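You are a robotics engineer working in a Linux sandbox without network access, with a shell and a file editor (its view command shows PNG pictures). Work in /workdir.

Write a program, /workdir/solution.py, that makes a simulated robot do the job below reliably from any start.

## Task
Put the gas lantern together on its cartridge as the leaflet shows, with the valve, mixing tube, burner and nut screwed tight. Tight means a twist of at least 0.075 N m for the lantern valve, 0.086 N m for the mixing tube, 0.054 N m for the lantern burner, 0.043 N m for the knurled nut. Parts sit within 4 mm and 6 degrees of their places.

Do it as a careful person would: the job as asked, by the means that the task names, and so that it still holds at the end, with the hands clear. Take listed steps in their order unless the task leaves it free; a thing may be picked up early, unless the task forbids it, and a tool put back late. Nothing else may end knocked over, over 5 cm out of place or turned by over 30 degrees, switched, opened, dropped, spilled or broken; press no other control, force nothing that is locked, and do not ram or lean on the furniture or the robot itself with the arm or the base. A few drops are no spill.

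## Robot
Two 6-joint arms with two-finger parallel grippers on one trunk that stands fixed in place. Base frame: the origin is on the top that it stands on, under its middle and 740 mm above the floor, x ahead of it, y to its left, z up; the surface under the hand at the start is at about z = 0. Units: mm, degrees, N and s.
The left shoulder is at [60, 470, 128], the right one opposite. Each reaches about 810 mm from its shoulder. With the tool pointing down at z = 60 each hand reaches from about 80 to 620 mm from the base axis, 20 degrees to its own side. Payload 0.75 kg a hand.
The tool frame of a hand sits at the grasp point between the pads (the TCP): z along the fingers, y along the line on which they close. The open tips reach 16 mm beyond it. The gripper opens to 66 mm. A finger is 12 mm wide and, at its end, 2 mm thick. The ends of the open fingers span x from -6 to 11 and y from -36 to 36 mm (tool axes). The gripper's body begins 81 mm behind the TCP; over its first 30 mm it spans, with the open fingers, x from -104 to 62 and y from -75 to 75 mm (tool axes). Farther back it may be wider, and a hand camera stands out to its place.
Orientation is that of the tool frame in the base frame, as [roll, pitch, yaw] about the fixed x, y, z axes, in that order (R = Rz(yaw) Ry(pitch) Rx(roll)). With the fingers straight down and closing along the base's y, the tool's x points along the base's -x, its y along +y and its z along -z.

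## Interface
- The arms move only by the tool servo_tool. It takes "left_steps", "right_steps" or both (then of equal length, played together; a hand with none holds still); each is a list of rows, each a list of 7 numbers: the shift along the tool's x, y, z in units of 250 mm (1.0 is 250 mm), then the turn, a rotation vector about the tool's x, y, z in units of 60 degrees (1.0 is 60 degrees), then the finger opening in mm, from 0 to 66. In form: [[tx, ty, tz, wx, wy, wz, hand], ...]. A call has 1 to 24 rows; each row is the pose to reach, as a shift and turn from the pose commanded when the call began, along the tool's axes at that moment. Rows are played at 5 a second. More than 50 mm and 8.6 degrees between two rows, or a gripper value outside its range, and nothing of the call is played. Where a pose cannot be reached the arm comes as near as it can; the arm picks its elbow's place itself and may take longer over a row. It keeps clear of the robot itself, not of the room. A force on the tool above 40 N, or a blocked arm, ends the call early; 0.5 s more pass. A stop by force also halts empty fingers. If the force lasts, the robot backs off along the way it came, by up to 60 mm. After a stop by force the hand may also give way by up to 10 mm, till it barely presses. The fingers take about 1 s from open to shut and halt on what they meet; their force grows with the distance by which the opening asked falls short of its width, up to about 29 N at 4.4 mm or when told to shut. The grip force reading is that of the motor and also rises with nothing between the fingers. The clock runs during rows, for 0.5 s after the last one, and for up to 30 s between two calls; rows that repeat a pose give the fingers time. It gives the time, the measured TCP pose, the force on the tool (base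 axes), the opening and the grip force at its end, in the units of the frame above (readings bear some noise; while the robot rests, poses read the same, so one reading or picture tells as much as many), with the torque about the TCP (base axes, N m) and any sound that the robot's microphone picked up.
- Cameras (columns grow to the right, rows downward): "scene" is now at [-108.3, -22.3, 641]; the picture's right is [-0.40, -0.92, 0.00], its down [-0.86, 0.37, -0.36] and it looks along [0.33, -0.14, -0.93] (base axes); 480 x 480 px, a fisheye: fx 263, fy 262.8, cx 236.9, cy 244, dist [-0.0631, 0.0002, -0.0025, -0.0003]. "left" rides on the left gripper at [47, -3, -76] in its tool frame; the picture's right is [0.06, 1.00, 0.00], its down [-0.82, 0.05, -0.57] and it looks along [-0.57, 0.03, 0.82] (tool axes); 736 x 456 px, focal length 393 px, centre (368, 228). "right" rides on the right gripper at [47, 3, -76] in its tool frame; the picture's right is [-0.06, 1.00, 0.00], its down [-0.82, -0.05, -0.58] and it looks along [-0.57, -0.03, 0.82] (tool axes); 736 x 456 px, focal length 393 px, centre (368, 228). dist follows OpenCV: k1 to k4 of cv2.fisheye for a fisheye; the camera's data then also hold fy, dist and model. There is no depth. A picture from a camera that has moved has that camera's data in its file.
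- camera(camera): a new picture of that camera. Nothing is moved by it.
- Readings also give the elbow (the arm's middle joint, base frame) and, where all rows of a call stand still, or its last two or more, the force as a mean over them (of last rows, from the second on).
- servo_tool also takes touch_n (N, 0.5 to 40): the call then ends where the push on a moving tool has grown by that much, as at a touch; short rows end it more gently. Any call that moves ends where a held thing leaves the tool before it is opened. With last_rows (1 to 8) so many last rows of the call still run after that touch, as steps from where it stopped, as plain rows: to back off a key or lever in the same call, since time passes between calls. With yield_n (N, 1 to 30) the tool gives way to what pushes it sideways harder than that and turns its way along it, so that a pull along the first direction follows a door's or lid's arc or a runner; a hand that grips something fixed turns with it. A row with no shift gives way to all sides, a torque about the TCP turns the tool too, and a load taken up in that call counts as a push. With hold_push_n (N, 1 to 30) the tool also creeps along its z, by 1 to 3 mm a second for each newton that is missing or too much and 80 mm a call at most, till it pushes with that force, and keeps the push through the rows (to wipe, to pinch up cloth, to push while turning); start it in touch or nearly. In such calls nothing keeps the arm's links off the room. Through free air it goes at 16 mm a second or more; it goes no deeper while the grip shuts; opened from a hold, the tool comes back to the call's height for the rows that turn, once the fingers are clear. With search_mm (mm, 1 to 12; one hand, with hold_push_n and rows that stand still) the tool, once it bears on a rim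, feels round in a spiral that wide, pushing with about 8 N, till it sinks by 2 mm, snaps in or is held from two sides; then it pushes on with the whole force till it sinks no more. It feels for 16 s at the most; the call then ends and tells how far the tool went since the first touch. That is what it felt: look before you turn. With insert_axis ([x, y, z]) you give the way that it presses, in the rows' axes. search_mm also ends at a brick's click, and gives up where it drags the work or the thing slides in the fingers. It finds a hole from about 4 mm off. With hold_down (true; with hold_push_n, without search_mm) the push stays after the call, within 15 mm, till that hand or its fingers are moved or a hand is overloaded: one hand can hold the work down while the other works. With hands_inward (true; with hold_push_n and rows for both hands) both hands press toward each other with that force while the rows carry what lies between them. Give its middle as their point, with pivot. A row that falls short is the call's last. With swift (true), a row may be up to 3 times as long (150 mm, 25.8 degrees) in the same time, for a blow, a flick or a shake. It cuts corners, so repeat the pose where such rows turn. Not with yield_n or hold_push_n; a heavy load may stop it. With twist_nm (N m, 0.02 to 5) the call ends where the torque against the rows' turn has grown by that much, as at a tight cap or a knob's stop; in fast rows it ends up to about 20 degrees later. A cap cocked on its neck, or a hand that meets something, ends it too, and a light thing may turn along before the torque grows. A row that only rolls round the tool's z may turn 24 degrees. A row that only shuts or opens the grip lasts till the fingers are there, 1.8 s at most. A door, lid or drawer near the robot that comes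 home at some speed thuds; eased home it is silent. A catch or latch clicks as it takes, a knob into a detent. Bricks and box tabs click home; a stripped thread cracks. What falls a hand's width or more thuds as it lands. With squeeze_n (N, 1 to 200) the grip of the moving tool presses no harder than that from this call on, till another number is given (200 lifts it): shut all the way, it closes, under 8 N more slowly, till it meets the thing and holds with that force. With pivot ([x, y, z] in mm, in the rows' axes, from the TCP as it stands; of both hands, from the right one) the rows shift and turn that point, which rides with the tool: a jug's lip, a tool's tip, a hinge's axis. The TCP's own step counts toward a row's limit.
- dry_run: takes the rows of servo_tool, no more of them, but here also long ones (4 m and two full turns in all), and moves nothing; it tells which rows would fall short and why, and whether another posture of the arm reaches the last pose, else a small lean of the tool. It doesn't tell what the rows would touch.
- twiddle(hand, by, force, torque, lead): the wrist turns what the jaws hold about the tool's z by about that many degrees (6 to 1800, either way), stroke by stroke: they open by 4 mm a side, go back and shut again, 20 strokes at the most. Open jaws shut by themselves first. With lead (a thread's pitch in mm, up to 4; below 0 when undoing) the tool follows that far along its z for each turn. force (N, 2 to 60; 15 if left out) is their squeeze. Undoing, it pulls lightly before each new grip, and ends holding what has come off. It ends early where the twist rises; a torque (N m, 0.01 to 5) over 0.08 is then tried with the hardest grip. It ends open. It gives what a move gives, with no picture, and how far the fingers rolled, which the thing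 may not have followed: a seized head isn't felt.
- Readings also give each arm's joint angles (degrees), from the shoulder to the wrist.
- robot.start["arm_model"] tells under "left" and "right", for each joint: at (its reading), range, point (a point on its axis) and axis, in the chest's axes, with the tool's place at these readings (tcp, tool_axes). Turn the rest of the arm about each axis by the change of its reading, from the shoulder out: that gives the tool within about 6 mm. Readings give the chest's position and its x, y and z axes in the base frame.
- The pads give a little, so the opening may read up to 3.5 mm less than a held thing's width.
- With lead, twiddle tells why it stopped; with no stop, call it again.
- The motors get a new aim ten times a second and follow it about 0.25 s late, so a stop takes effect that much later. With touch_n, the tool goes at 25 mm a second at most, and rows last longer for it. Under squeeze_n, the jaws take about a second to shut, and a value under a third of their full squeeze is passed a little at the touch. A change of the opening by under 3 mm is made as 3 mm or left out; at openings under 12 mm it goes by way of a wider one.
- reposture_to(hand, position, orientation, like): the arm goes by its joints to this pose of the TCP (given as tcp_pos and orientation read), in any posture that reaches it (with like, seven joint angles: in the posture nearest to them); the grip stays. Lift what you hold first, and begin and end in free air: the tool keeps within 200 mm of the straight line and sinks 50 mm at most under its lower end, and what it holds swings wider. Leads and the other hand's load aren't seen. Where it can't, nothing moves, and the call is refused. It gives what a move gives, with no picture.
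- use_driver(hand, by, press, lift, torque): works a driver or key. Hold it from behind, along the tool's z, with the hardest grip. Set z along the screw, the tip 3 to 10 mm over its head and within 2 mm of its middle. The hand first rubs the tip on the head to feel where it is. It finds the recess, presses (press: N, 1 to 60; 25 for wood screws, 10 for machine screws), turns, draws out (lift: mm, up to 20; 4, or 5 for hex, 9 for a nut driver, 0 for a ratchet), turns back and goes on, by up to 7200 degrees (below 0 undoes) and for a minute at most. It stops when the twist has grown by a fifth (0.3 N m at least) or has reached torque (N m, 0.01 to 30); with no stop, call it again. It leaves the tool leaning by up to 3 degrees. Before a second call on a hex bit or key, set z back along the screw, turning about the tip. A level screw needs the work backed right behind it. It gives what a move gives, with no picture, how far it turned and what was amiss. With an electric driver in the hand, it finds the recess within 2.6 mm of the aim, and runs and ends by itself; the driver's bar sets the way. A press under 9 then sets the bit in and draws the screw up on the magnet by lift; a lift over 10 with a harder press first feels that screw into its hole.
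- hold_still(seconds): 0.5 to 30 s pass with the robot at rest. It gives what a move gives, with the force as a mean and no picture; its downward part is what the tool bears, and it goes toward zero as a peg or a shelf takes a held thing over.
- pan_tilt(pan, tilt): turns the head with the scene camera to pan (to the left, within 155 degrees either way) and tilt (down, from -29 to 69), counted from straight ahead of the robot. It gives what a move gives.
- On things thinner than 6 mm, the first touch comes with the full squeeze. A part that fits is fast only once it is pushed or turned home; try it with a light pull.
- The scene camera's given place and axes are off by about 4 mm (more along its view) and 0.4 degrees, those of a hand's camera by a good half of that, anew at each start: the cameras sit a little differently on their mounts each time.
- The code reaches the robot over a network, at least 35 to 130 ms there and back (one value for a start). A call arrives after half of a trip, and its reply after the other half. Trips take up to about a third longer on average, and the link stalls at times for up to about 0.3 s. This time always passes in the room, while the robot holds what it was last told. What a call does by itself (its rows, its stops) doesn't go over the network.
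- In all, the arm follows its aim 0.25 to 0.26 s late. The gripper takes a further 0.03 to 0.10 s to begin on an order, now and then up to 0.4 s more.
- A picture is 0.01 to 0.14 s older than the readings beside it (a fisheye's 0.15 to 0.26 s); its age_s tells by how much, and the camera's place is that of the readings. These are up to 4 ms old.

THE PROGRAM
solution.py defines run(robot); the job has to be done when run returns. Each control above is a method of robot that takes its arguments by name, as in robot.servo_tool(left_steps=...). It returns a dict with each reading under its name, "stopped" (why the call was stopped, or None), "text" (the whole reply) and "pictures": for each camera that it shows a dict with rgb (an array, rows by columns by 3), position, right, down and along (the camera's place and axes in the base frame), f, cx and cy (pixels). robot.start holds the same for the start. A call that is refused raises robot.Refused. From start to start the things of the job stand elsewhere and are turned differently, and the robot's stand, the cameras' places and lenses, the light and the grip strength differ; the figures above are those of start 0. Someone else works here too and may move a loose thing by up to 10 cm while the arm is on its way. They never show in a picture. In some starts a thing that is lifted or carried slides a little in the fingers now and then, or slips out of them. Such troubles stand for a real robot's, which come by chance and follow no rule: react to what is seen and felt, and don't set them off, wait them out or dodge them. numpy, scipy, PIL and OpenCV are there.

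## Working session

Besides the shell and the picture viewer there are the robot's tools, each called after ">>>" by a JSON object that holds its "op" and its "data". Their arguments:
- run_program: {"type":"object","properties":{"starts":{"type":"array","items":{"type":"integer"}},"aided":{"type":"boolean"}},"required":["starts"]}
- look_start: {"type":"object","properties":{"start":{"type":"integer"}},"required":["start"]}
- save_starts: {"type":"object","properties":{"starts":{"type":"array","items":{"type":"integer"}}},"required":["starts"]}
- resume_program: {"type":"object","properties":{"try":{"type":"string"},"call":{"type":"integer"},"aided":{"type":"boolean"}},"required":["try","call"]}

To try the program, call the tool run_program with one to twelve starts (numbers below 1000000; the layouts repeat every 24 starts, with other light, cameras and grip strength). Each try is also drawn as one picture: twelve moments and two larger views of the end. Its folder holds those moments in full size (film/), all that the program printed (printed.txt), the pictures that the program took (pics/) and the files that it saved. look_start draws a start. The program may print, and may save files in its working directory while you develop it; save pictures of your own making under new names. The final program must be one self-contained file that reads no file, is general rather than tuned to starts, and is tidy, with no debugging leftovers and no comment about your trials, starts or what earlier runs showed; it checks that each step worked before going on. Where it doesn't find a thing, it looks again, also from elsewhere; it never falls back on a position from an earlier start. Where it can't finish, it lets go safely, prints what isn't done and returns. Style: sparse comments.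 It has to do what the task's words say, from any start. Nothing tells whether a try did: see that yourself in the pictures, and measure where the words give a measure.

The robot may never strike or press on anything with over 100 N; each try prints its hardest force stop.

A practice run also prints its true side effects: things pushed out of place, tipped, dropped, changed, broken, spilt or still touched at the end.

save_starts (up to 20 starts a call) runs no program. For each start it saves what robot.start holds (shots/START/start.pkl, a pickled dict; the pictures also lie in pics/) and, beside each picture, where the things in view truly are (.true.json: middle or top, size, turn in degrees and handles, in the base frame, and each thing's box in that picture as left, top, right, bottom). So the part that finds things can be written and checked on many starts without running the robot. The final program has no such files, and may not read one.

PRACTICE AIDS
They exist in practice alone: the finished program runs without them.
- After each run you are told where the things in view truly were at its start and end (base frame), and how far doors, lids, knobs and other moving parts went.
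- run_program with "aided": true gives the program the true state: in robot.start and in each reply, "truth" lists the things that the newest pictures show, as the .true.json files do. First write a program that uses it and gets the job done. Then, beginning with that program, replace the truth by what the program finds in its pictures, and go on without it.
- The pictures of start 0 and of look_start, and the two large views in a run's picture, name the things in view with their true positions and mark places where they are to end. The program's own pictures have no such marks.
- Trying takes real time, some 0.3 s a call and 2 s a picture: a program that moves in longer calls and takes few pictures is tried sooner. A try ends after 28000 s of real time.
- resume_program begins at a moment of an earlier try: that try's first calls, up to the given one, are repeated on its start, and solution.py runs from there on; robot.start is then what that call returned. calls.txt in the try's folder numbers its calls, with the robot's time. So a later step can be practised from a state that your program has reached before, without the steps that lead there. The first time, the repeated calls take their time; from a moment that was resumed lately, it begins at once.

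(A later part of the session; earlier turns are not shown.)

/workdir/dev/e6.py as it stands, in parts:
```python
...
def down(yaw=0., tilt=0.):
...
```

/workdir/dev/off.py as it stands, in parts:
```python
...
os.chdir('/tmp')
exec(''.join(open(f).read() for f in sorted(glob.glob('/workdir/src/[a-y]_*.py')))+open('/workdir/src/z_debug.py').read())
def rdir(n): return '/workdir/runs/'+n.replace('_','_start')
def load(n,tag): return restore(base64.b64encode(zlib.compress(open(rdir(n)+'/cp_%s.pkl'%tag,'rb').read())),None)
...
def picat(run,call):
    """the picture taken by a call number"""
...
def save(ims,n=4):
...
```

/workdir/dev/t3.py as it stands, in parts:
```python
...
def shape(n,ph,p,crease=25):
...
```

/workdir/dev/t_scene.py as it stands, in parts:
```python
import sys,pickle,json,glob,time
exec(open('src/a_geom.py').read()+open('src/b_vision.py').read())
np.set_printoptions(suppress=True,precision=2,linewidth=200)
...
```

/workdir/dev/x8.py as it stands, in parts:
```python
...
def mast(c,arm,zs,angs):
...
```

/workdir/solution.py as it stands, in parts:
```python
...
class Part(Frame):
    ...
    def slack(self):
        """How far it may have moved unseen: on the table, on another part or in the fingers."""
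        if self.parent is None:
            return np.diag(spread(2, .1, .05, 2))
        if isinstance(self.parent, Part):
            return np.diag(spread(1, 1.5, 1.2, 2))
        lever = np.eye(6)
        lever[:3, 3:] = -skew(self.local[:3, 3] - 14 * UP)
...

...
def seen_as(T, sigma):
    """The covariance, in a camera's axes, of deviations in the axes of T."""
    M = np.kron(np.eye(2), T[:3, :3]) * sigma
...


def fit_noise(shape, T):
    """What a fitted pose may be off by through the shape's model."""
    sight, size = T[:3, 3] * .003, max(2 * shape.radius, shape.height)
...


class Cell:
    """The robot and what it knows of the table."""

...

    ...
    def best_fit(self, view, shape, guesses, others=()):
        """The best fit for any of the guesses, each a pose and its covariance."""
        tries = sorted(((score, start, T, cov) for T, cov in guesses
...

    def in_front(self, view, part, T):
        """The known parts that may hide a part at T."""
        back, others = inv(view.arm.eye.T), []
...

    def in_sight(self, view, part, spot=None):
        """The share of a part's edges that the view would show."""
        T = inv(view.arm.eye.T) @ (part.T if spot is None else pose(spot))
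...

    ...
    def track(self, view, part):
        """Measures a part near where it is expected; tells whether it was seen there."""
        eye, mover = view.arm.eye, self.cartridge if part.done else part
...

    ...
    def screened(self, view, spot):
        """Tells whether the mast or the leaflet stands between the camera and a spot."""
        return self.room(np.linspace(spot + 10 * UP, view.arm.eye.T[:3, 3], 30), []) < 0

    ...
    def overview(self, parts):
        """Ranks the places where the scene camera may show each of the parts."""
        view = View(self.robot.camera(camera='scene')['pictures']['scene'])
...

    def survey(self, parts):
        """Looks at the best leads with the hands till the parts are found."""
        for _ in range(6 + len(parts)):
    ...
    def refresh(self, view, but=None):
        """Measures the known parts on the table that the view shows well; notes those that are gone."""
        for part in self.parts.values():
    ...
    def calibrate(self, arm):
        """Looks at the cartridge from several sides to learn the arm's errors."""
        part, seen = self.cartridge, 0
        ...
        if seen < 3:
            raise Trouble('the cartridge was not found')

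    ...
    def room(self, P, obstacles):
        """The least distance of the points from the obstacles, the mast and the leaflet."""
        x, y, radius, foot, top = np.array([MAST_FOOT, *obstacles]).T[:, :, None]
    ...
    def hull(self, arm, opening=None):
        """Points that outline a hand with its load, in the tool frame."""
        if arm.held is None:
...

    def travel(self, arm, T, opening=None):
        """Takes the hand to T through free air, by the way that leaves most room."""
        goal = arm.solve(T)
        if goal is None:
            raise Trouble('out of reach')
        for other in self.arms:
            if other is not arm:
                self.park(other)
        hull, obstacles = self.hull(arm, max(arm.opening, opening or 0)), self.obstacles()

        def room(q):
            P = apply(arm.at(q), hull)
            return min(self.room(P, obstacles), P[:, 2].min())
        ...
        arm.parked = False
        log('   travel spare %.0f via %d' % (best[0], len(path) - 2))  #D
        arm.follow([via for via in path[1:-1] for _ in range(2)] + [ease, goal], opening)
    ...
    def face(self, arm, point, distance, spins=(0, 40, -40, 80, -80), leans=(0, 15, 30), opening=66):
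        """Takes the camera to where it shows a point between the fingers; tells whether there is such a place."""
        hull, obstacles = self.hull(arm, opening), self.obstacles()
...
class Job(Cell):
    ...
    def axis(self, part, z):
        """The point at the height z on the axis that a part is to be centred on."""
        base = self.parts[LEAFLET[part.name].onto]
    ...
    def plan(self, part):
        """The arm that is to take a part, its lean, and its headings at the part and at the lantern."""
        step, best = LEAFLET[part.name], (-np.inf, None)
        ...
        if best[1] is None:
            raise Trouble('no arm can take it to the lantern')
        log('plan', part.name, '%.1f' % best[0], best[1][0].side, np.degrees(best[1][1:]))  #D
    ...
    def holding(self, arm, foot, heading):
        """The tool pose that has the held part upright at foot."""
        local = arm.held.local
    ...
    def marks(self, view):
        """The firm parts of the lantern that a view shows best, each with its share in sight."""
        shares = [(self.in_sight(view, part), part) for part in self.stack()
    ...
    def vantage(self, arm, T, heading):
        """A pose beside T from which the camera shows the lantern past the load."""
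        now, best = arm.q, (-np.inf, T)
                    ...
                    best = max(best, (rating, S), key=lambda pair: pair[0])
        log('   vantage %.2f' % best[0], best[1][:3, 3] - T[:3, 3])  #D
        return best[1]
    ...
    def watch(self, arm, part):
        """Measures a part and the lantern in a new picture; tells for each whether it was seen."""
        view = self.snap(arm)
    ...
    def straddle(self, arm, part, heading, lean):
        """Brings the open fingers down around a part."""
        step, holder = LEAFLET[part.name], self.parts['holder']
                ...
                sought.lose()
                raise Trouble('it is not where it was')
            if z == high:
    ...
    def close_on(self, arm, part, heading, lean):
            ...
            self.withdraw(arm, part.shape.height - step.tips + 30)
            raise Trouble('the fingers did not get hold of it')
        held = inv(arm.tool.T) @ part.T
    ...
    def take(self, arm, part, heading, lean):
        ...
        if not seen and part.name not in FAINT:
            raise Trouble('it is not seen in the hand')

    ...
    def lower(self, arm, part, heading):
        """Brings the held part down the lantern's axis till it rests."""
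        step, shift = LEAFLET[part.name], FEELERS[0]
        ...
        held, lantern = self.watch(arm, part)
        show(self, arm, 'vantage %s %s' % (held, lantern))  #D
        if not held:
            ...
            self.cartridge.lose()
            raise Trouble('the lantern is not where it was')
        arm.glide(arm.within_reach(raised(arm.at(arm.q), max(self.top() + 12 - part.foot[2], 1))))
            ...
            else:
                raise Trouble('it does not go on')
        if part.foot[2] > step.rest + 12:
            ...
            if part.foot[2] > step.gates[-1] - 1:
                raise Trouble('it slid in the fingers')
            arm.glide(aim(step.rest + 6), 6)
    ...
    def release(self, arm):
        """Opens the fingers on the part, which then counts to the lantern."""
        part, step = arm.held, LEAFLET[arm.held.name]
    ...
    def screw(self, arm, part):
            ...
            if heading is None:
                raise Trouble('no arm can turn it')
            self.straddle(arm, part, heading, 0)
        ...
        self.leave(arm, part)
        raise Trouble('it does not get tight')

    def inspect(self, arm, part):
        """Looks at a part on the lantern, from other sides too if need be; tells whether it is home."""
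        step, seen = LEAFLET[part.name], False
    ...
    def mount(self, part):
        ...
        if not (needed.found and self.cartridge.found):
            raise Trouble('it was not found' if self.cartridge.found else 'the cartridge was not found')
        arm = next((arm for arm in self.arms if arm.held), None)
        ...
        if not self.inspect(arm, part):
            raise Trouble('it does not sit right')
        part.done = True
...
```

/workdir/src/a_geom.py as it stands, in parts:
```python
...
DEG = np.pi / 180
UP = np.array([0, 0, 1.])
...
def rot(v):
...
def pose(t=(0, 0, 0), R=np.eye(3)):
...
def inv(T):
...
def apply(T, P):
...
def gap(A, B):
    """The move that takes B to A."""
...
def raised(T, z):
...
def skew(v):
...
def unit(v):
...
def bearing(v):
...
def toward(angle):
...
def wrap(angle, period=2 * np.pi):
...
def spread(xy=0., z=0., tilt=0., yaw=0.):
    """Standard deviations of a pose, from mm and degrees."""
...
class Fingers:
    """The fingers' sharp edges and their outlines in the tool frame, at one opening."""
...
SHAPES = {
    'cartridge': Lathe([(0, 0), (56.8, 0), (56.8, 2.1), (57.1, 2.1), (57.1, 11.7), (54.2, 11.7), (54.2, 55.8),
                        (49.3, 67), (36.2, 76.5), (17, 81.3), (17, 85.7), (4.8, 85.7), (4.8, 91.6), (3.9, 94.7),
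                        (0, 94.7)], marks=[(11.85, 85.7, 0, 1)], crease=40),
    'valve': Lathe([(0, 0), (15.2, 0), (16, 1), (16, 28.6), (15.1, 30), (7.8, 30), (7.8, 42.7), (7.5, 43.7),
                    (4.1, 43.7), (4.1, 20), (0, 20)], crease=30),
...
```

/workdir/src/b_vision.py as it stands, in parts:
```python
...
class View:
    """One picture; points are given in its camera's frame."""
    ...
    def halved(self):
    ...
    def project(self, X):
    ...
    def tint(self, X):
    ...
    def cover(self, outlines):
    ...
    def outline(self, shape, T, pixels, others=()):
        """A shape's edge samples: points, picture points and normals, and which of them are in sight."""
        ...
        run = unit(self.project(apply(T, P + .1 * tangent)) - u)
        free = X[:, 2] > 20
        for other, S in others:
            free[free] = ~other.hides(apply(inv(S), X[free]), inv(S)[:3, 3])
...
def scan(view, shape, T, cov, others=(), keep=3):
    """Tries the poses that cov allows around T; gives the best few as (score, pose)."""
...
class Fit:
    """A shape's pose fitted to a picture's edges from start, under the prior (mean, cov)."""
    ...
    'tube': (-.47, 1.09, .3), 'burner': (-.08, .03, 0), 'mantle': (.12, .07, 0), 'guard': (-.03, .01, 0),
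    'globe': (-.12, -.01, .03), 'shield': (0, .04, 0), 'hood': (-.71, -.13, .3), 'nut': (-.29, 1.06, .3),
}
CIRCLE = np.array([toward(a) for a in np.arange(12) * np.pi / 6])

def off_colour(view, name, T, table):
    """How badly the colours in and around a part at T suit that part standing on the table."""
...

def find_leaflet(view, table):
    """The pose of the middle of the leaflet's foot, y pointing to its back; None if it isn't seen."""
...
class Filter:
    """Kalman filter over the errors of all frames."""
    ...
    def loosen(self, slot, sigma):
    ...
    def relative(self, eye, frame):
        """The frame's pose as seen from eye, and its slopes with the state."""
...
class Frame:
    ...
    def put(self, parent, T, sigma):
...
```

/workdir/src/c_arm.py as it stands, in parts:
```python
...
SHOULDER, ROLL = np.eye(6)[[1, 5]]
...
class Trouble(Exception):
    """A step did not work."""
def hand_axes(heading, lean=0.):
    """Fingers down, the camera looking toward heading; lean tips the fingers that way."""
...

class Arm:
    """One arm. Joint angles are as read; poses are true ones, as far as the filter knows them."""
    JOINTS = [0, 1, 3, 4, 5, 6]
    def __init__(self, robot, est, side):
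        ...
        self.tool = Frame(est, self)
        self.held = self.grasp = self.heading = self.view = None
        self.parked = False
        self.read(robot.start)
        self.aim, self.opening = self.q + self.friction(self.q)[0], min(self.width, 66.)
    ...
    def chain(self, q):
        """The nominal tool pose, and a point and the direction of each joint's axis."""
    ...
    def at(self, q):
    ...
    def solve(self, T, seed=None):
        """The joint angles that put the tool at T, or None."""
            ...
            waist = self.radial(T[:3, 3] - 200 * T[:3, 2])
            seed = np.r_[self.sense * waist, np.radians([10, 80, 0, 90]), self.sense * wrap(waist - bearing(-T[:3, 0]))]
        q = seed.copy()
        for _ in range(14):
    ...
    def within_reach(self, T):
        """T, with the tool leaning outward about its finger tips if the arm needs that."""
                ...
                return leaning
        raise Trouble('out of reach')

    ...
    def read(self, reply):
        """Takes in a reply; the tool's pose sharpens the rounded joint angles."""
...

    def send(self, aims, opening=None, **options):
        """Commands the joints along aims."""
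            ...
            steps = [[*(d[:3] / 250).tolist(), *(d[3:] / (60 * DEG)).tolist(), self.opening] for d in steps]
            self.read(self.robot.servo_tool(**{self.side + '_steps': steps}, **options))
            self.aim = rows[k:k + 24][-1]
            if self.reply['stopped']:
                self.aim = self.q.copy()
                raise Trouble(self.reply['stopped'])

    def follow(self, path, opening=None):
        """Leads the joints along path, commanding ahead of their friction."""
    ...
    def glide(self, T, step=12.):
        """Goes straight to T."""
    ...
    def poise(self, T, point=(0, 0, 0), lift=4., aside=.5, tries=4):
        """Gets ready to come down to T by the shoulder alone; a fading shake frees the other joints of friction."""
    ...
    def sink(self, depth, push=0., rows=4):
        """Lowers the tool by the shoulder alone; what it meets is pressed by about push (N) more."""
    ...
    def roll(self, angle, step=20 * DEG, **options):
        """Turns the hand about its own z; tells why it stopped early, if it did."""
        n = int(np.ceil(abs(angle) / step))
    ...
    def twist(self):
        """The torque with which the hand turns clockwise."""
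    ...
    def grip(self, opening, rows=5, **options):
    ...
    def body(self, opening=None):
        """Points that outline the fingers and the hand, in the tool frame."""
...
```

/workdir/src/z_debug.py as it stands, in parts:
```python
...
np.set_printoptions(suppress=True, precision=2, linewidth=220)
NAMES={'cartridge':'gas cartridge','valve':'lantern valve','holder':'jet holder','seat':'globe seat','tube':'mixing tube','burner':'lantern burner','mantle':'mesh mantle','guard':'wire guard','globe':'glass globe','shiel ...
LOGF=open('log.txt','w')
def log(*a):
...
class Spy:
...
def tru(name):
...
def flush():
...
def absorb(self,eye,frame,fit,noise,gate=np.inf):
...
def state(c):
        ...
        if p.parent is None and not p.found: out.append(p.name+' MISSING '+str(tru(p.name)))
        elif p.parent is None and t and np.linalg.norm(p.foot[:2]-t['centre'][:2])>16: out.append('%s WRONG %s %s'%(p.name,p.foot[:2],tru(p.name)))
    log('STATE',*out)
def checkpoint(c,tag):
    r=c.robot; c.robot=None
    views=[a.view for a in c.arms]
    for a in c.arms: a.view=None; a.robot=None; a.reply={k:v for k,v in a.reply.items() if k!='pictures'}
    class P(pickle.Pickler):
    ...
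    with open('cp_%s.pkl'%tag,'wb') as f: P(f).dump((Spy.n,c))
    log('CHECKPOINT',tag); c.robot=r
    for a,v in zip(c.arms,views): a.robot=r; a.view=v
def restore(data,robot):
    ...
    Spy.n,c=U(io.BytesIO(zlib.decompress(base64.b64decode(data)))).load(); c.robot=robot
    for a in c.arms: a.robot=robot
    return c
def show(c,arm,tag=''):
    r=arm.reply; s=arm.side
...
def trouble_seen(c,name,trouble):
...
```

View /tmp/m.jpg

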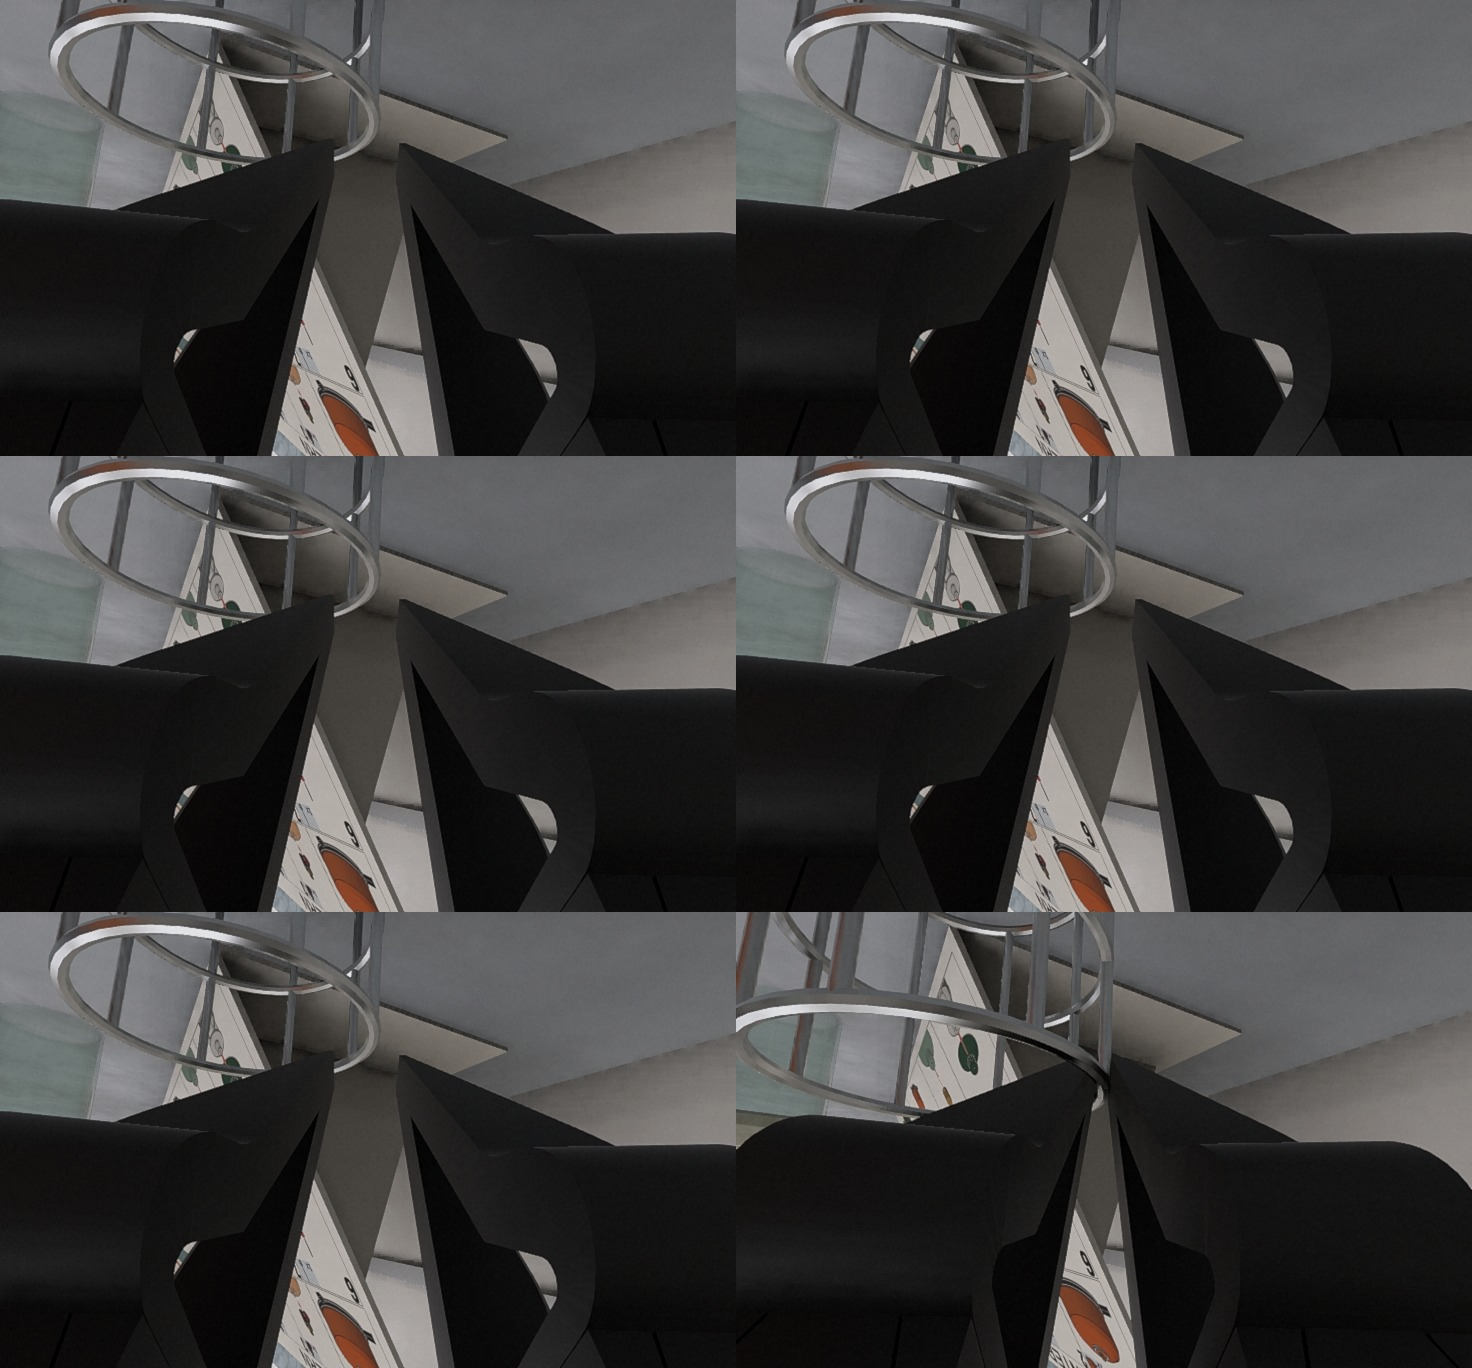

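```bash
cd /workdir; python3 - <<'E'
exec(open('/workdir/dev/off.py').read())
ims=[]
for n in (189,191,193,195,200):
    f=picat('024_3',n+39); print(f); ims.append(cv2.imread(f)[...,::-1])
sc=cv2.imread(picat('024_3',999))[...,::-1]; print(picat('024_3',999) if 0 else '', sc.shape)
ims.append(cv2.resize(sc[90:388],(736,456)))
save(ims,2)
E
```

```text
/workdir/runs/024_start3/pics/262_left.png
/workdir/runs/024_start3/pics/265_left.png
/workdir/runs/024_start3/pics/267_left.png
/workdir/runs/024_start3/pics/269_left.png
/workdir/runs/024_start3/pics/274_scene.png
 (480, 480, 3)Traceback (most recent call last):
  File "<stdin>", line 7, in <module>
  File "<string>", line 32, in save
    return _nx.concatenate(arrs, 1, dtype=dtype, casting=casting)
           ~~~~~~~~~~~~~~~^^^^^^^^^^^^^^^^^^^^^^^^^^^^^^^^^^^^^^^
ValueError: all the input array dimensions except for the concatenation axis must match exactly, but along dimension 0, the array at index 0 has size 480 and the array at index 1 has size 456
```

View /tmp/m.jpg

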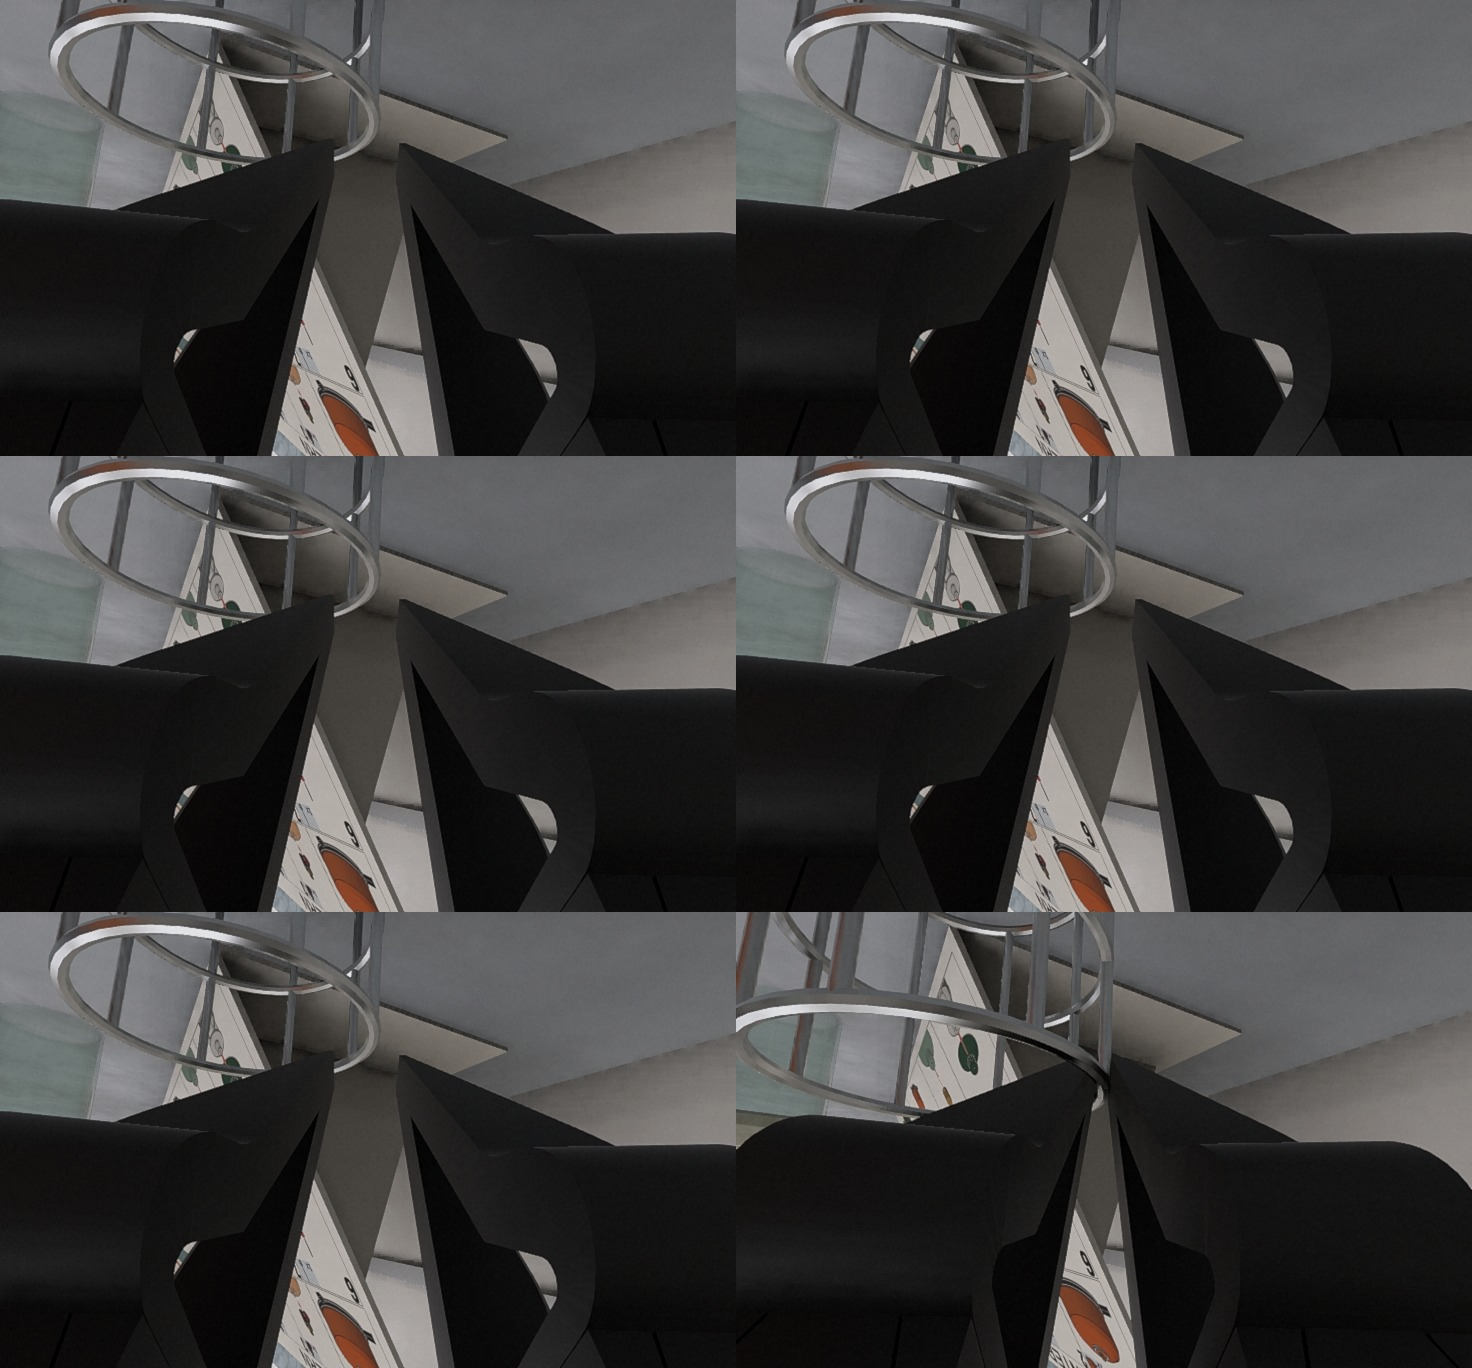

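```bash
cd /workdir; cat >> dev/off.py <<'E'
def picof(run,c,arm):
    """the picture whose camera pose matches the arm's readings"""
    want=(arm.chain(arm.q)[0]@arm.eye.rest)[:3,3]
    fs=sorted(glob.glob(rdir(run)+'/pics/*_%s.png'%arm.side))
    d=[np.linalg.norm(np.array(json.load(open(f[:-4]+'.json'))['position'])-want) for f in fs]
    return [f for f,e in zip(fs,d) if e<min(d)+.05][-1]
E
python3 - <<'E'
exec(open('/workdir/dev/off.py').read())
ims=[]
for n in ('valve','tube','mantle','burner','globe'):
    c=load('024_3','pic_'+n); arm=c.arms[n=='globe']; f=picof('024_3',c,arm); print(f); ims.append(cv2.resize(cv2.imread(f)[:300,100:636,::-1],(536,300)))
sc=cv2.imread(sorted(glob.glob(rdir('024_3')+'/pics/*scene.png'))[-1])[...,::-1]
ims.append(cv2.resize(sc[130:354,20:420],(536,300)))
save(ims,3)
E
```

```text
/workdir/runs/024_start3/pics/260_left.png
/workdir/runs/024_start3/pics/262_left.png
/workdir/runs/024_start3/pics/265_left.png
/workdir/runs/024_start3/pics/267_left.png
/workdir/runs/024_start3/pics/272_right.png
```

View /tmp/m.jpg

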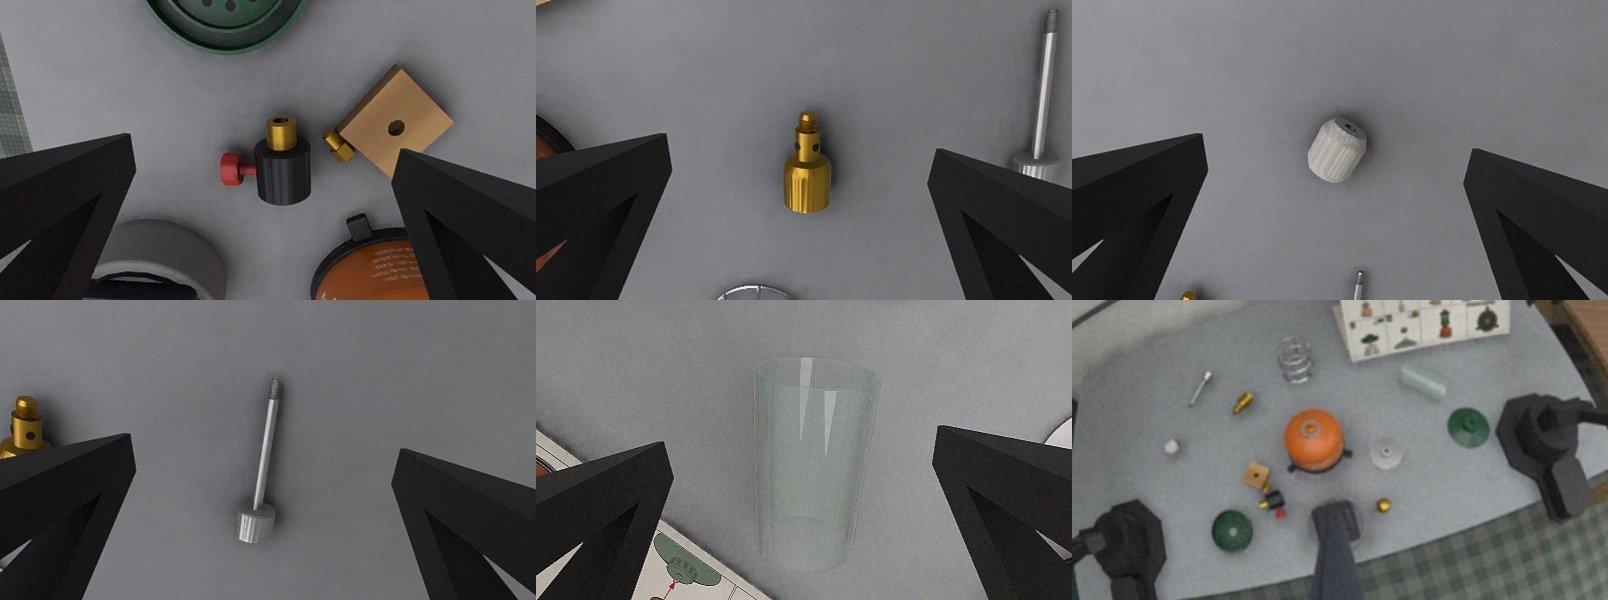

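```bash
cd /workdir; cp -r src src_v2; python3 - <<'E'
def edit(f,*pairs):
    s=open(f).read()
    for a,b in pairs:
        assert s.count(a)==1,(f,a,s.count(a))
        s=s.replace(a,b)
    open(f,'w').write(s)
edit('src/b_vision.py',
("""        free = X[:, 2] > 20
""","""        # Edges that fall on one another count once.
        free = np.zeros(len(X), bool)
        free[np.unique(np.round(u / (.6 * pixels)) @ [1, 1e4], return_index=True)[1]] = True
        free &= X[:, 2] > 20
"""),
("""    'globe': (-.12, -.01, .03), 'shield': (0, .04, 0), 'hood': (-.71, -.13, .3), 'nut': (-.29, 1.06, .3),
""","""    'globe': (-.12, -.01, .03), 'shield': (0, .04, 0), 'hood': (-.71, -.13, .3), 'nut': (-.29, 1.06, .3),
    'jet': (-.3, .8, .2),
"""),
("""def find_leaflet(""",'''def novelties(view, first, table):
    """The places on the table where a scene picture shows something that the first one did not, as (strength, spot)."""
    spots = np.mgrid[-130:520:5, -540:540:5, 10:11].T[0]
    X = apply(inv(view.given), spots.reshape(-1, 3))
    now = view.tint(X)
    new = np.minimum(*(np.linalg.norm((now - old) * [1, 1, 4], axis=1) for old in (first.tint(X), table)))
    new = cv2.GaussianBlur(np.minimum(new, .4).reshape(spots.shape[:2]), (0, 0), 1.5)
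    peaks = (new == cv2.dilate(new, np.ones((9, 9)))) & (new > .06)
    return list(zip(new[peaks], spots[peaks] * [1., 1, 0]))


def find_leaflet('''))
edit('src/c_arm.py',
("""        self.held = self.grasp = self.heading = self.view = None
""","""        self.held = self.hold = self.grasp = self.taken = self.heading = self.view = None
"""),
("""            seed = np.r_[self.sense * waist, np.radians([10, 80, 0, 90]), self.sense * wrap(waist - bearing(-T[:3, 0]))]
""","""            seed = np.r_[self.sense * waist, np.radians([10, 80, 0, 90]), self.sense * wrap(waist - heading_of(T))]
"""),
("""class Arm:
""",'''def heading_of(T):
    return bearing(T[:, 1]) - np.pi / 2


class Arm:
'''),
("""    def send(self, aims,""",'''    def play(self, steps, aim, **options):
        """Plays rows that end at aim; tells why they were cut short, if they were."""
        try:
            self.read(self.robot.servo_tool(**{self.side + '_steps': steps}, **options))
        except self.robot.Refused as refusal:
            raise Trouble(refusal)
        stopped = self.reply['stopped'] or ('out of reach' if 'out of reach' in self.reply['text'] else None)
        self.aim = self.q.copy() if stopped else aim
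        return stopped

    def send(self, aims,'''),
("""            self.read(self.robot.servo_tool(**{self.side + '_steps': steps}, **options))
            self.aim = rows[k:k + 24][-1]
            if self.reply['stopped']:
                self.aim = self.q.copy()
                raise Trouble(self.reply['stopped'])
""","""            stopped = self.play(steps, rows[k:k + 24][-1], **options)
            if stopped:
                raise Trouble(stopped)
"""),
('''        """Turns the hand about its own z; tells why it stopped early, if it did."""''','''        """Turns the hand about its own z; tells whether the twist stopped it."""'''),
("""            self.read(self.robot.servo_tool(**{self.side + '_steps': steps}, **options))
            self.aim = self.aim + ROLL * self.sense * turns[-1]
            if self.reply['stopped']:
                self.aim = self.q.copy()
                return self.reply['stopped']
        return None
""","""            stopped = self.play(steps, self.aim + ROLL * self.sense * turns[-1], **options)
            if stopped and 'torque' not in stopped:
                raise Trouble(stopped)
            if stopped:
                return True
        return False

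    @property
    def rolled(self):
        return self.sense * self.q[5]
"""))
E
cat > src/d_cell.py <<'E'


# ---------------------------------------------------------------- the table

FAINT = {'guard': .1, 'globe': .19}
# Upright cylinders (radius, top) that enclose a part.
TIERS = {'cartridge': [(76, 10), (57, 62), (42, 78), (18, 86), (5, 95)], 'valve': [(36, 26), (16, 30), (8, 44)],
         'holder': [(31, 12), (7, 25)], 'tube': [(14, 28), (7, 55)], 'burner': [(12, 19), (7, 94)],
         'shield': [(33, 3), (11, 14)], 'hood': [(47, 5), (32, 9), (18, 25)]}
# Height of the foot, tilt and spin of a part that lies on its side.
FALLEN = {'valve': (16, 90, 0), 'jet': (5.7, 90, 30), 'tube': (13.75, 90, 0), 'burner': (13.8, 96.7, 0),
          'mantle': (14, 90, 0), 'guard': (37.9, 90, 0), 'globe': (29.9, 90, 0), 'nut': (12.9, 90, 0)}


class Part(Frame):
    def __init__(self, est, name):
        super().__init__(est)
        self.name, self.shape = name, SHAPES[name]
        self.found = self.done = False
        self.leads, self.last, self.misses = [], None, 0
        self.tried, self.turned = [], 0.

    @property
    def foot(self):
        return self.T[:3, 3]

    @property
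    def middle(self):
        return apply(self.T, self.shape.height / 2 * UP)

    @property
    def lying(self):
        return self.parent is None and self.T[2, 2] < .5

    @property
    def stance(self):
        """The frame in which it is taken: upright, or along its axis with x down."""
        axis = self.T[:3, 2]
        side = unit(np.cross(UP, axis))
        return pose(self.foot, np.c_[np.cross(side, axis), side, axis]) if self.lying else pose(self.foot)

    @property
    def hull(self):
        return np.vstack([CIRCLE * self.shape.radius + z * self.shape.height * UP for z in (0, .5, 1)] + [[0, 0, 0]])

    @property
    def cylinders(self):
        """Upright cylinders (x, y, radius, foot, top) that enclose it."""
        radius, height = self.shape.radius, self.shape.height
        tiers, (x, y, z) = TIERS.get(self.name, [(radius, height)]), self.foot
        if self.lying:
            return [(*apply(self.T, k * height * UP)[:2], tiers[0][0], 0, radius + tiers[0][0]) for k in (.15, .5, .85)]
        return [(x, y, r, z, z + top) for r, top in tiers]

    @property
    def slack(self):
        """How far it may have moved unseen: on the table, on another part or in the fingers."""
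        if self.parent is None:
            return np.diag(spread(2, .1, .05, 2))
        if isinstance(self.parent, Part):
            return np.diag(spread(1, 1.5, 1.2, 2))
        lever = np.eye(6)
        lever[:3, 3:] = -skew(self.local[:3, 3] - 14 * UP)
        return lever * np.r_[1.5, .3, 1.5, np.radians([.8, 2, .8])]

    def set_down(self, foot, yaw, lying, reach):
        height, tilt, spin = FALLEN[self.name] if lying else (0, 0, 0)
        T = pose(foot * [1, 1, 0] + height * UP, rot(yaw * UP) @ rot([0, tilt * DEG, 0]) @ rot(spin * DEG * UP))
        self.put(None, T, spread(reach, .3, .5, 6) if lying else spread(reach, .15, .1, 6 * (self.name == 'holder')))

    def lose(self):
        self.found, self.misses, self.last = False, 0, self.middle * [1, 1, 0]
        self.leads = [(1, self.last)]
        self.set_down(self.last, 0, False, 0)


def seen_as(T, sigma):
    """The covariance, in a camera's axes, of deviations in the axes of T."""
    M = np.kron(np.eye(2), T[:3, :3]) * sigma
    return M @ M.T


def fit_noise(shape, T):
    """What a fitted pose may be off by through the shape's model."""
    sight, size = T[:3, 3] * max(.003, .06 / shape.radius), max(2 * shape.radius, shape.height)
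    noise = np.diag(np.r_[[.08] * 3, [.12 / size] * 3] ** 2)
    noise[:3, :3] += np.outer(sight, sight)
    return noise


def off_mast(P):
    """The least distance of the points from the robot's mast and its foot."""
    x, y, z = P.T
    return min(np.hypot(x + .2 * (z - 80), y).min() - 24, np.linalg.norm(P - [10, 0, 35], axis=1).min() - 50)


def off_cylinders(P, cylinders):
    x, y, radius, foot, top = np.array([(0, 0, 42, 0, 25), *cylinders]).T[:, :, None]
    return np.max([np.hypot(P[:, 0] - x, P[:, 1] - y) - radius, P[:, 2] - top, foot - P[:, 2]], 0).min()


class Cell:
    """The robot and what it knows of the table."""

    def __init__(self, robot):
        self.robot, self.est = robot, Filter()
        self.arms = [Arm(robot, self.est, side) for side in ('left', 'right')]
        self.parts = {name: Part(self.est, name) for name in SHAPES}
        self.cartridge = self.parts['cartridge']
        self.leaflet = self.first = None

    def stack(self):
        return [self.cartridge] + [part for part in self.parts.values() if part.parent is self.cartridge]

    # ---- looking

    def snap(self, arm):
        view = View(self.robot.camera(camera=arm.side)['pictures'][arm.side])
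        doubt = np.trace(self.est.P[arm.slot, arm.slot])
        self.est.loosen(arm.tool.slot, np.r_[[150 * doubt] * 3, [doubt / 2] * 3])
        fingers = Fingers(arm.width)
        T, H = self.est.relative(arm.eye, arm.tool)
        if arm.held is None and arm.width > 15:
            fit = self.best_fit(view, fingers, [(T, H @ self.est.P @ H.T + np.diag(spread(.1, .1, .05, .05) ** 2))])
            if fit and fit.score > .45:
                self.est.absorb(arm.eye, arm.tool, fit, np.diag(spread(.2, .2, .15, .15) ** 2), 40)
        view.cover([apply(inv(arm.eye.local), outline) for outline in fingers.outlines])
        view.maps, view.arm, arm.view = None, arm, view
        return view

    def best_fit(self, view, shape, guesses, others=()):
        """The best fit for any of the guesses, each a pose and its covariance."""
        tries = sorted(((score, start, T, cov) for T, cov in guesses
                        for score, start in scan(view, shape, T, cov, others)), key=lambda t: -t[0])
        fits = [Fit(view, shape, start, T, cov, others) for _, start, T, cov in tries[:5 + len(guesses) // 6]]
        return max((fit for fit in fits if fit.count >= 20), key=lambda fit: fit.merit, default=None)

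    def in_front(self, view, part, T):
        """The known parts that may hide a part at T."""
        back, others = inv(view.arm.eye.T), []
        middle = apply(T, part.shape.height / 2 * UP)
        for other in self.parts.values():
            if other.found and other is not part:
                S = back @ other.T
                centre = apply(S, other.shape.height / 2 * UP)
                sizes = sum(np.hypot(p.shape.radius, p.shape.height / 2) / np.linalg.norm(c)
                            for p, c in ((part, middle), (other, centre)))
                if np.linalg.norm(unit(centre) - unit(middle)) < sizes * 1.2:
                    others.append((other.shape, S))
        return others

    def in_sight(self, view, part, spot=None):
        """The share of a part's edges that the view would show."""
        T = inv(view.arm.eye.T) @ (part.T if spot is None else pose(spot))
        middle = apply(T, part.shape.height / 2 * UP)
        if middle[2] < 40 or np.abs(view.project(middle) / view.size - .5).max() > .75:
            return 0.
        whole = len(view.outline(part.shape, T, 6)[0])
        return view.outline(part.shape, T, 6, self.in_front(view, part, T))[3].sum() / max(whole, 1)

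    def convincing(self, part, fit, least=.33):
        return fit is not None and fit.score > least + 1.2 / np.sqrt(fit.count) - FAINT.get(part.name, 0)

    def track(self, view, part):
        """Measures a part near where it is expected; tells whether it was seen there."""
        eye, mover, held = view.arm.eye, self.cartridge if part.done else part, part is view.arm.held
        T, H = self.est.relative(eye, part)
        noise, others = fit_noise(part.shape, T), self.in_front(view, part, T)
        cov, slack, scale = H @ self.est.P @ H.T + noise, H[:, mover.slot] @ mover.slack, 1
        fit = self.best_fit(view, part.shape, [(T, cov + slack @ slack.T)], others)
        if not self.convincing(part, fit, .55) and not (part.name == 'globe' and part.parent):
            swung = [inv(eye.local) @ pose(14 * UP, rot([0, a * DEG, 0])) @ pose(-14 * UP) @ part.local for a in (20, -20)]
            far = self.best_fit(view.halved(), part.shape, [(S, cov + 12 * slack @ slack.T) for S in [T] + swung * held],
                                others)
            far = far and self.best_fit(view, part.shape, [(far.T, cov + slack @ slack.T)], others)
            if self.convincing(part, far, .47) and (fit is None or far.score > fit.score + .06):
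                fit, scale = far, 3.5
        if not self.convincing(part, fit, .28 if part.done else .33):
            return False
        if not self.est.absorb(eye, part, fit, noise, 25):
            if not self.convincing(part, fit, .45):
                return False
            self.est.loosen(mover.slot, scale * mover.slack)
            self.est.absorb(eye, part, fit, noise)
        part.misses = 0
        return True

    def discover(self, view, part, spots):
        """Looks for a part on the table near any of the spots; one that was lost may have fallen over."""
        eye, guesses = view.arm.eye, []
        ways = [(yaw, False) for yaw in np.radians(range(0, 180, 20 if part.name == 'holder' else 180))]
        if part.last is not None and part.name in FALLEN:
            ways += [(yaw, True) for yaw in np.radians(range(0, 360, 20))]
        part.found = False
        for spot, (yaw, lying) in product(spots, ways):
            part.set_down(spot - lying * part.shape.height / 2 * toward(yaw), yaw, lying, 14)
            T, H = self.est.relative(eye, part)
            guesses.append((T, H @ self.est.P @ H.T + fit_noise(part.shape, T)))
        fit = self.best_fit(view, part.shape, guesses)
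        if not self.convincing(part, fit, .47) or fit.share < .6 or fit.count < 25:
            return False
        T = eye.T @ fit.T
        lying = T[2, 2] < .5
        part.set_down(T[:3, 3], bearing(T[:, 2 * lying]), lying, 28)
        part.found = (not self.occupied(part.middle, part) and not self.screened(view, part.middle * [1, 1, 0])
                      and self.est.absorb(eye, part, fit, fit_noise(part.shape, fit.T), 40))
        return part.found

    def screened(self, view, spot):
        """Tells whether the mast or the leaflet stands between the camera and a spot."""
        return self.room(np.linspace(spot + 10 * UP, view.arm.eye.T[:3, 3], 30), []) < 0

    def occupied(self, spot, part):
        """Tells whether another part leaves no room for this one at a spot."""
        radius = part.shape.radius - (7 if part.last is None else 15)
        return any(np.linalg.norm((other.middle - spot)[:2]) < other.shape.radius + radius
                   for other in self.parts.values() if other.found and other.parent is None and other is not part)

    def overview(self, parts):
        """Ranks the places where the scene camera may show each of the parts."""
        view = View(self.robot.camera(camera='scene')['pictures']['scene'])
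        back, self.first = inv(view.given), self.first or view
        table = np.median(view.tint(apply(back, np.mgrid[0:400:15, -400:400:15, :1].reshape(3, -1).T)), 0)
        if self.leaflet is None:
            self.leaflet = find_leaflet(view, table)
        tiles = [np.array([x, y, 0.]) for x in range(-90, 480, 70) for y in range(-490, 491, 70)]
        lantern = [row for part in self.stack() if self.cartridge.found for row in part.cylinders]
        news = [(strength, spot) for strength, spot in novelties(view, self.first, table)
                if off_cylinders(np.linspace(spot + 10 * UP, view.given[:3, 3], 80), lantern) > 6]
        for part in parts:
            leads = []
            for tile, yaw in product(tiles, range(0, 90, 30 if part.name == 'holder' else 90)):
                T = back @ pose(tile, rot(yaw * DEG * UP))
                leads += [(score - .15 * off_colour(view, part.name, S, table), (view.given @ S)[:3, 3] * [1, 1, 0])
                          for score, S in scan(view, part.shape, T, seen_as(back, np.array([17, 16, 0, 0, 0, 0])))]
            if part.last is not None:
                leads += [(.25 + strength - np.linalg.norm(spot - part.last) / 2000, spot) for strength, spot in news]
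                leads = [(score + .1 * (np.linalg.norm(spot - part.last) < 125), spot) for score, spot in leads]
                fair = sorted(score for score, _ in leads)[-8]
                leads += [(fair, part.last + 56 * spot) for spot in [0 * UP, *CIRCLE[::2], *1.75 * CIRCLE[1::2]]]
            part.leads = []
            for score, spot in sorted(leads, key=lambda lead: -lead[0]):
                if all(np.linalg.norm(spot - other) > 28 for _, other in part.leads) and self.room(spot[None] + 12 * UP, []) > 3:
                    part.leads.append((score, spot))

    def survey(self, parts):
        """Looks at the best leads with the hands till the parts are found."""
        for _ in range(7 + len(parts)):
            for part in parts:
                part.leads = [(score, spot) for score, spot in part.leads if not self.occupied(spot, part)]
            missing = sorted((part for part in parts if part.leads and not part.found), key=lambda p: -p.leads[0][0])
            if not missing:
                break
            part, tried = missing[0], missing[0].leads[0]
            for arm in sorted(self.arms, key=lambda arm: np.linalg.norm(tried[1] - arm.shoulder)):
                if not arm.held and self.face(arm, tried[1] + part.shape.height / 2 * UP, 215 + part.shape.height / 3):
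                    view = self.snap(arm)
                    self.refresh(view)
                    for other in missing:
                        self.check_leads(view, other)
                    break
            part.leads = [lead for lead in part.leads if lead is not tried]

    def check_leads(self, view, part):
        back = inv(view.arm.eye.T)
        near = [lead for lead in part.leads[:40] if np.linalg.norm(apply(back, lead[1])) < 360
                and self.in_sight(view, part, lead[1]) > (.8 if part.last is None else .55)][:5]
        if near and not self.discover(view, part, [spot for _, spot in near]):
            part.leads = [(score - .1 * any(spot is s for _, s in near), spot) for score, spot in part.leads]
            part.leads.sort(key=lambda lead: -lead[0])

    def refresh(self, view, but=None):
        """Measures the known parts on the table that the view shows well; notes those that are gone."""
        for part in self.parts.values():
            if part.found and part.parent is None and part is not but:
                distance, share = np.linalg.norm(part.foot - view.arm.eye.T[:3, 3]), self.in_sight(view, part)
                if distance < 380 and share > .6 and not self.screened(view, part.foot) and not self.track(view, part):
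                    part.misses += distance < 330 and share > .8
                    if part.misses > 1:
                        log('GONE', part.name)  #D
                        part.lose()

    def calibrate(self, arm):
        """Looks at the cartridge from several sides to learn the arm's errors."""
        part, seen = self.cartridge, 0
        for spin, lean, opening in ((0, 0, 66), (65, 0, 50), (-65, 0, 40), (0, 22, 60), (30, 10, 66), (-30, 10, 66)):
            if seen == 4 or not (part.found or part.leads):
                break
            spot = part.foot if part.found else part.leads[0][1]
            if not self.face(arm, spot + 60 * UP, 250, [spin], [lean, lean + 15], opening):
                continue
            view = self.snap(arm)
            if (part.found and self.track(view, part)) or self.discover(view, part, [spot]):
                seen += 1
            elif len(part.leads) > 1 and spin < 0:
                part.leads.pop(0)
        if seen < 3:
            raise Trouble('the cartridge was not found')
        arm.calibrated = True

    # ---- moving

    def obstacles(self, *ignored):
        """Upright cylinders around everything that stands about."""
        rows = [(*arm.shoulder[:2], radius, 0, top) for arm in self.arms for radius, top in ((100, 45), (60, 165))]
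        for part in self.parts.values():
            if part in ignored or any(part is arm.held for arm in self.arms):
                continue
            if part.found:
                rows += part.cylinders
            elif part.leads:
                rows.append((*part.leads[0][1][:2], part.shape.radius + 12, 0, part.shape.height))
        return rows

    def room(self, P, obstacles):
        """The least distance of the points from the obstacles, the mast and the leaflet."""
        least = min(off_cylinders(P, obstacles), off_mast(P))
        if self.leaflet is not None:
            x, y, z = apply(inv(self.leaflet), P).T
            least = min(least, np.max([np.abs(x) - 218, .45 * z - .89 * y - 8, y - 200, z - 272], 0).min())
        return least

    def elbow_room(self, arm, q, hull, obstacles):
        """The room of the forearm, and that by which the robot, going by its readings, keeps the hand off the mast."""
        T, P, _ = arm.chain(q)
        limbs = np.vstack([np.linspace(P[2], P[4], 10), np.linspace(P[4], apply(T, -150 * UP), 3)])
        return min(self.room(limbs, obstacles) - 40, off_mast(apply(T, hull)))

    def clearance(self, arm, q, hull, obstacles):
        P = apply(arm.at(q), hull)
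        return min(self.room(P, obstacles), P[:, 2].min(), self.elbow_room(arm, q, hull, obstacles))

    def hull(self, arm, opening=None):
        """Points that outline a hand with its load, in the tool frame."""
        if arm.held is None:
            return arm.body(opening)
        return np.vstack([arm.body(arm.width), apply(arm.held.local, arm.held.hull)])

    def travel(self, arm, T, opening=None):
        """Takes the hand to T through free air, by the way that leaves most room."""
        goal = arm.solve(T)
        if goal is None:
            raise Trouble('out of reach')
        for other in self.arms:
            if other is not arm:
                self.park(other)
        hull, obstacles = self.hull(arm, max(arm.opening, opening or 0)), self.obstacles()

        def stations(q):
            S = arm.at(q)
            inward, level = -toward(arm.radial(S[:3, 3])), max(arm.at(arm.q)[2, 3], T[2, 3]) + 20 - S[2, 3]
            shifts = [up * UP + back * inward for up, back in
                      ((50, 0), (110, 0), (level, 0), (0, 110), (50, 130), (180, 0), (110, 200))] + [-90 * S[:3, 2]]
            vias = [arm.solve(pose(shift) @ S, q) for shift in shifts]
            return [[]] + [[via] for via in vias if via is not None]

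        def length(path):
            return sum(np.abs(b - a)[:5].max() for a, b in zip(path, path[1:]))

        ends, best = [(self.clearance(arm, q, hull, obstacles), q) for q in (arm.q, goal)], (-np.inf, None)
        for path in sorted(([arm.q] + a + b + [goal] for a, b in product(stations(arm.q), stations(goal))), key=length):
            way = np.vstack([np.linspace(a, b, int(np.abs(b - a).max() / (3 * DEG)) + 2)[1:] for a, b in zip(path, path[1:])])
            spare = np.inf
            for q in way:
                wanted = min(35, *(room + 60 * np.abs(q - end)[:5].max() for room, end in ends))
                spare = min(spare, self.clearance(arm, q, hull, obstacles) - wanted)
                if spare < best[0]:
                    break
            if spare > best[0]:
                best = (spare, path)
            if spare > -3:
                break
        path = best[1]
        ease = goal + (path[-2] - goal) * min(.5, 1.2 * DEG / np.abs(path[-2] - goal).max(initial=1e-6))
        arm.parked = False
        log('   travel spare %.0f via %d' % (best[0], len(path) - 2))  #D
        arm.follow([via for via in path[1:-1] for _ in range(2)] + [ease, goal], opening)

    def park(self, arm):
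        if not arm.parked:
            self.go(arm, pose(arm.shoulder * [1, 1, 0] + [190, 0, 250], hand_axes(0)))
            arm.parked = True

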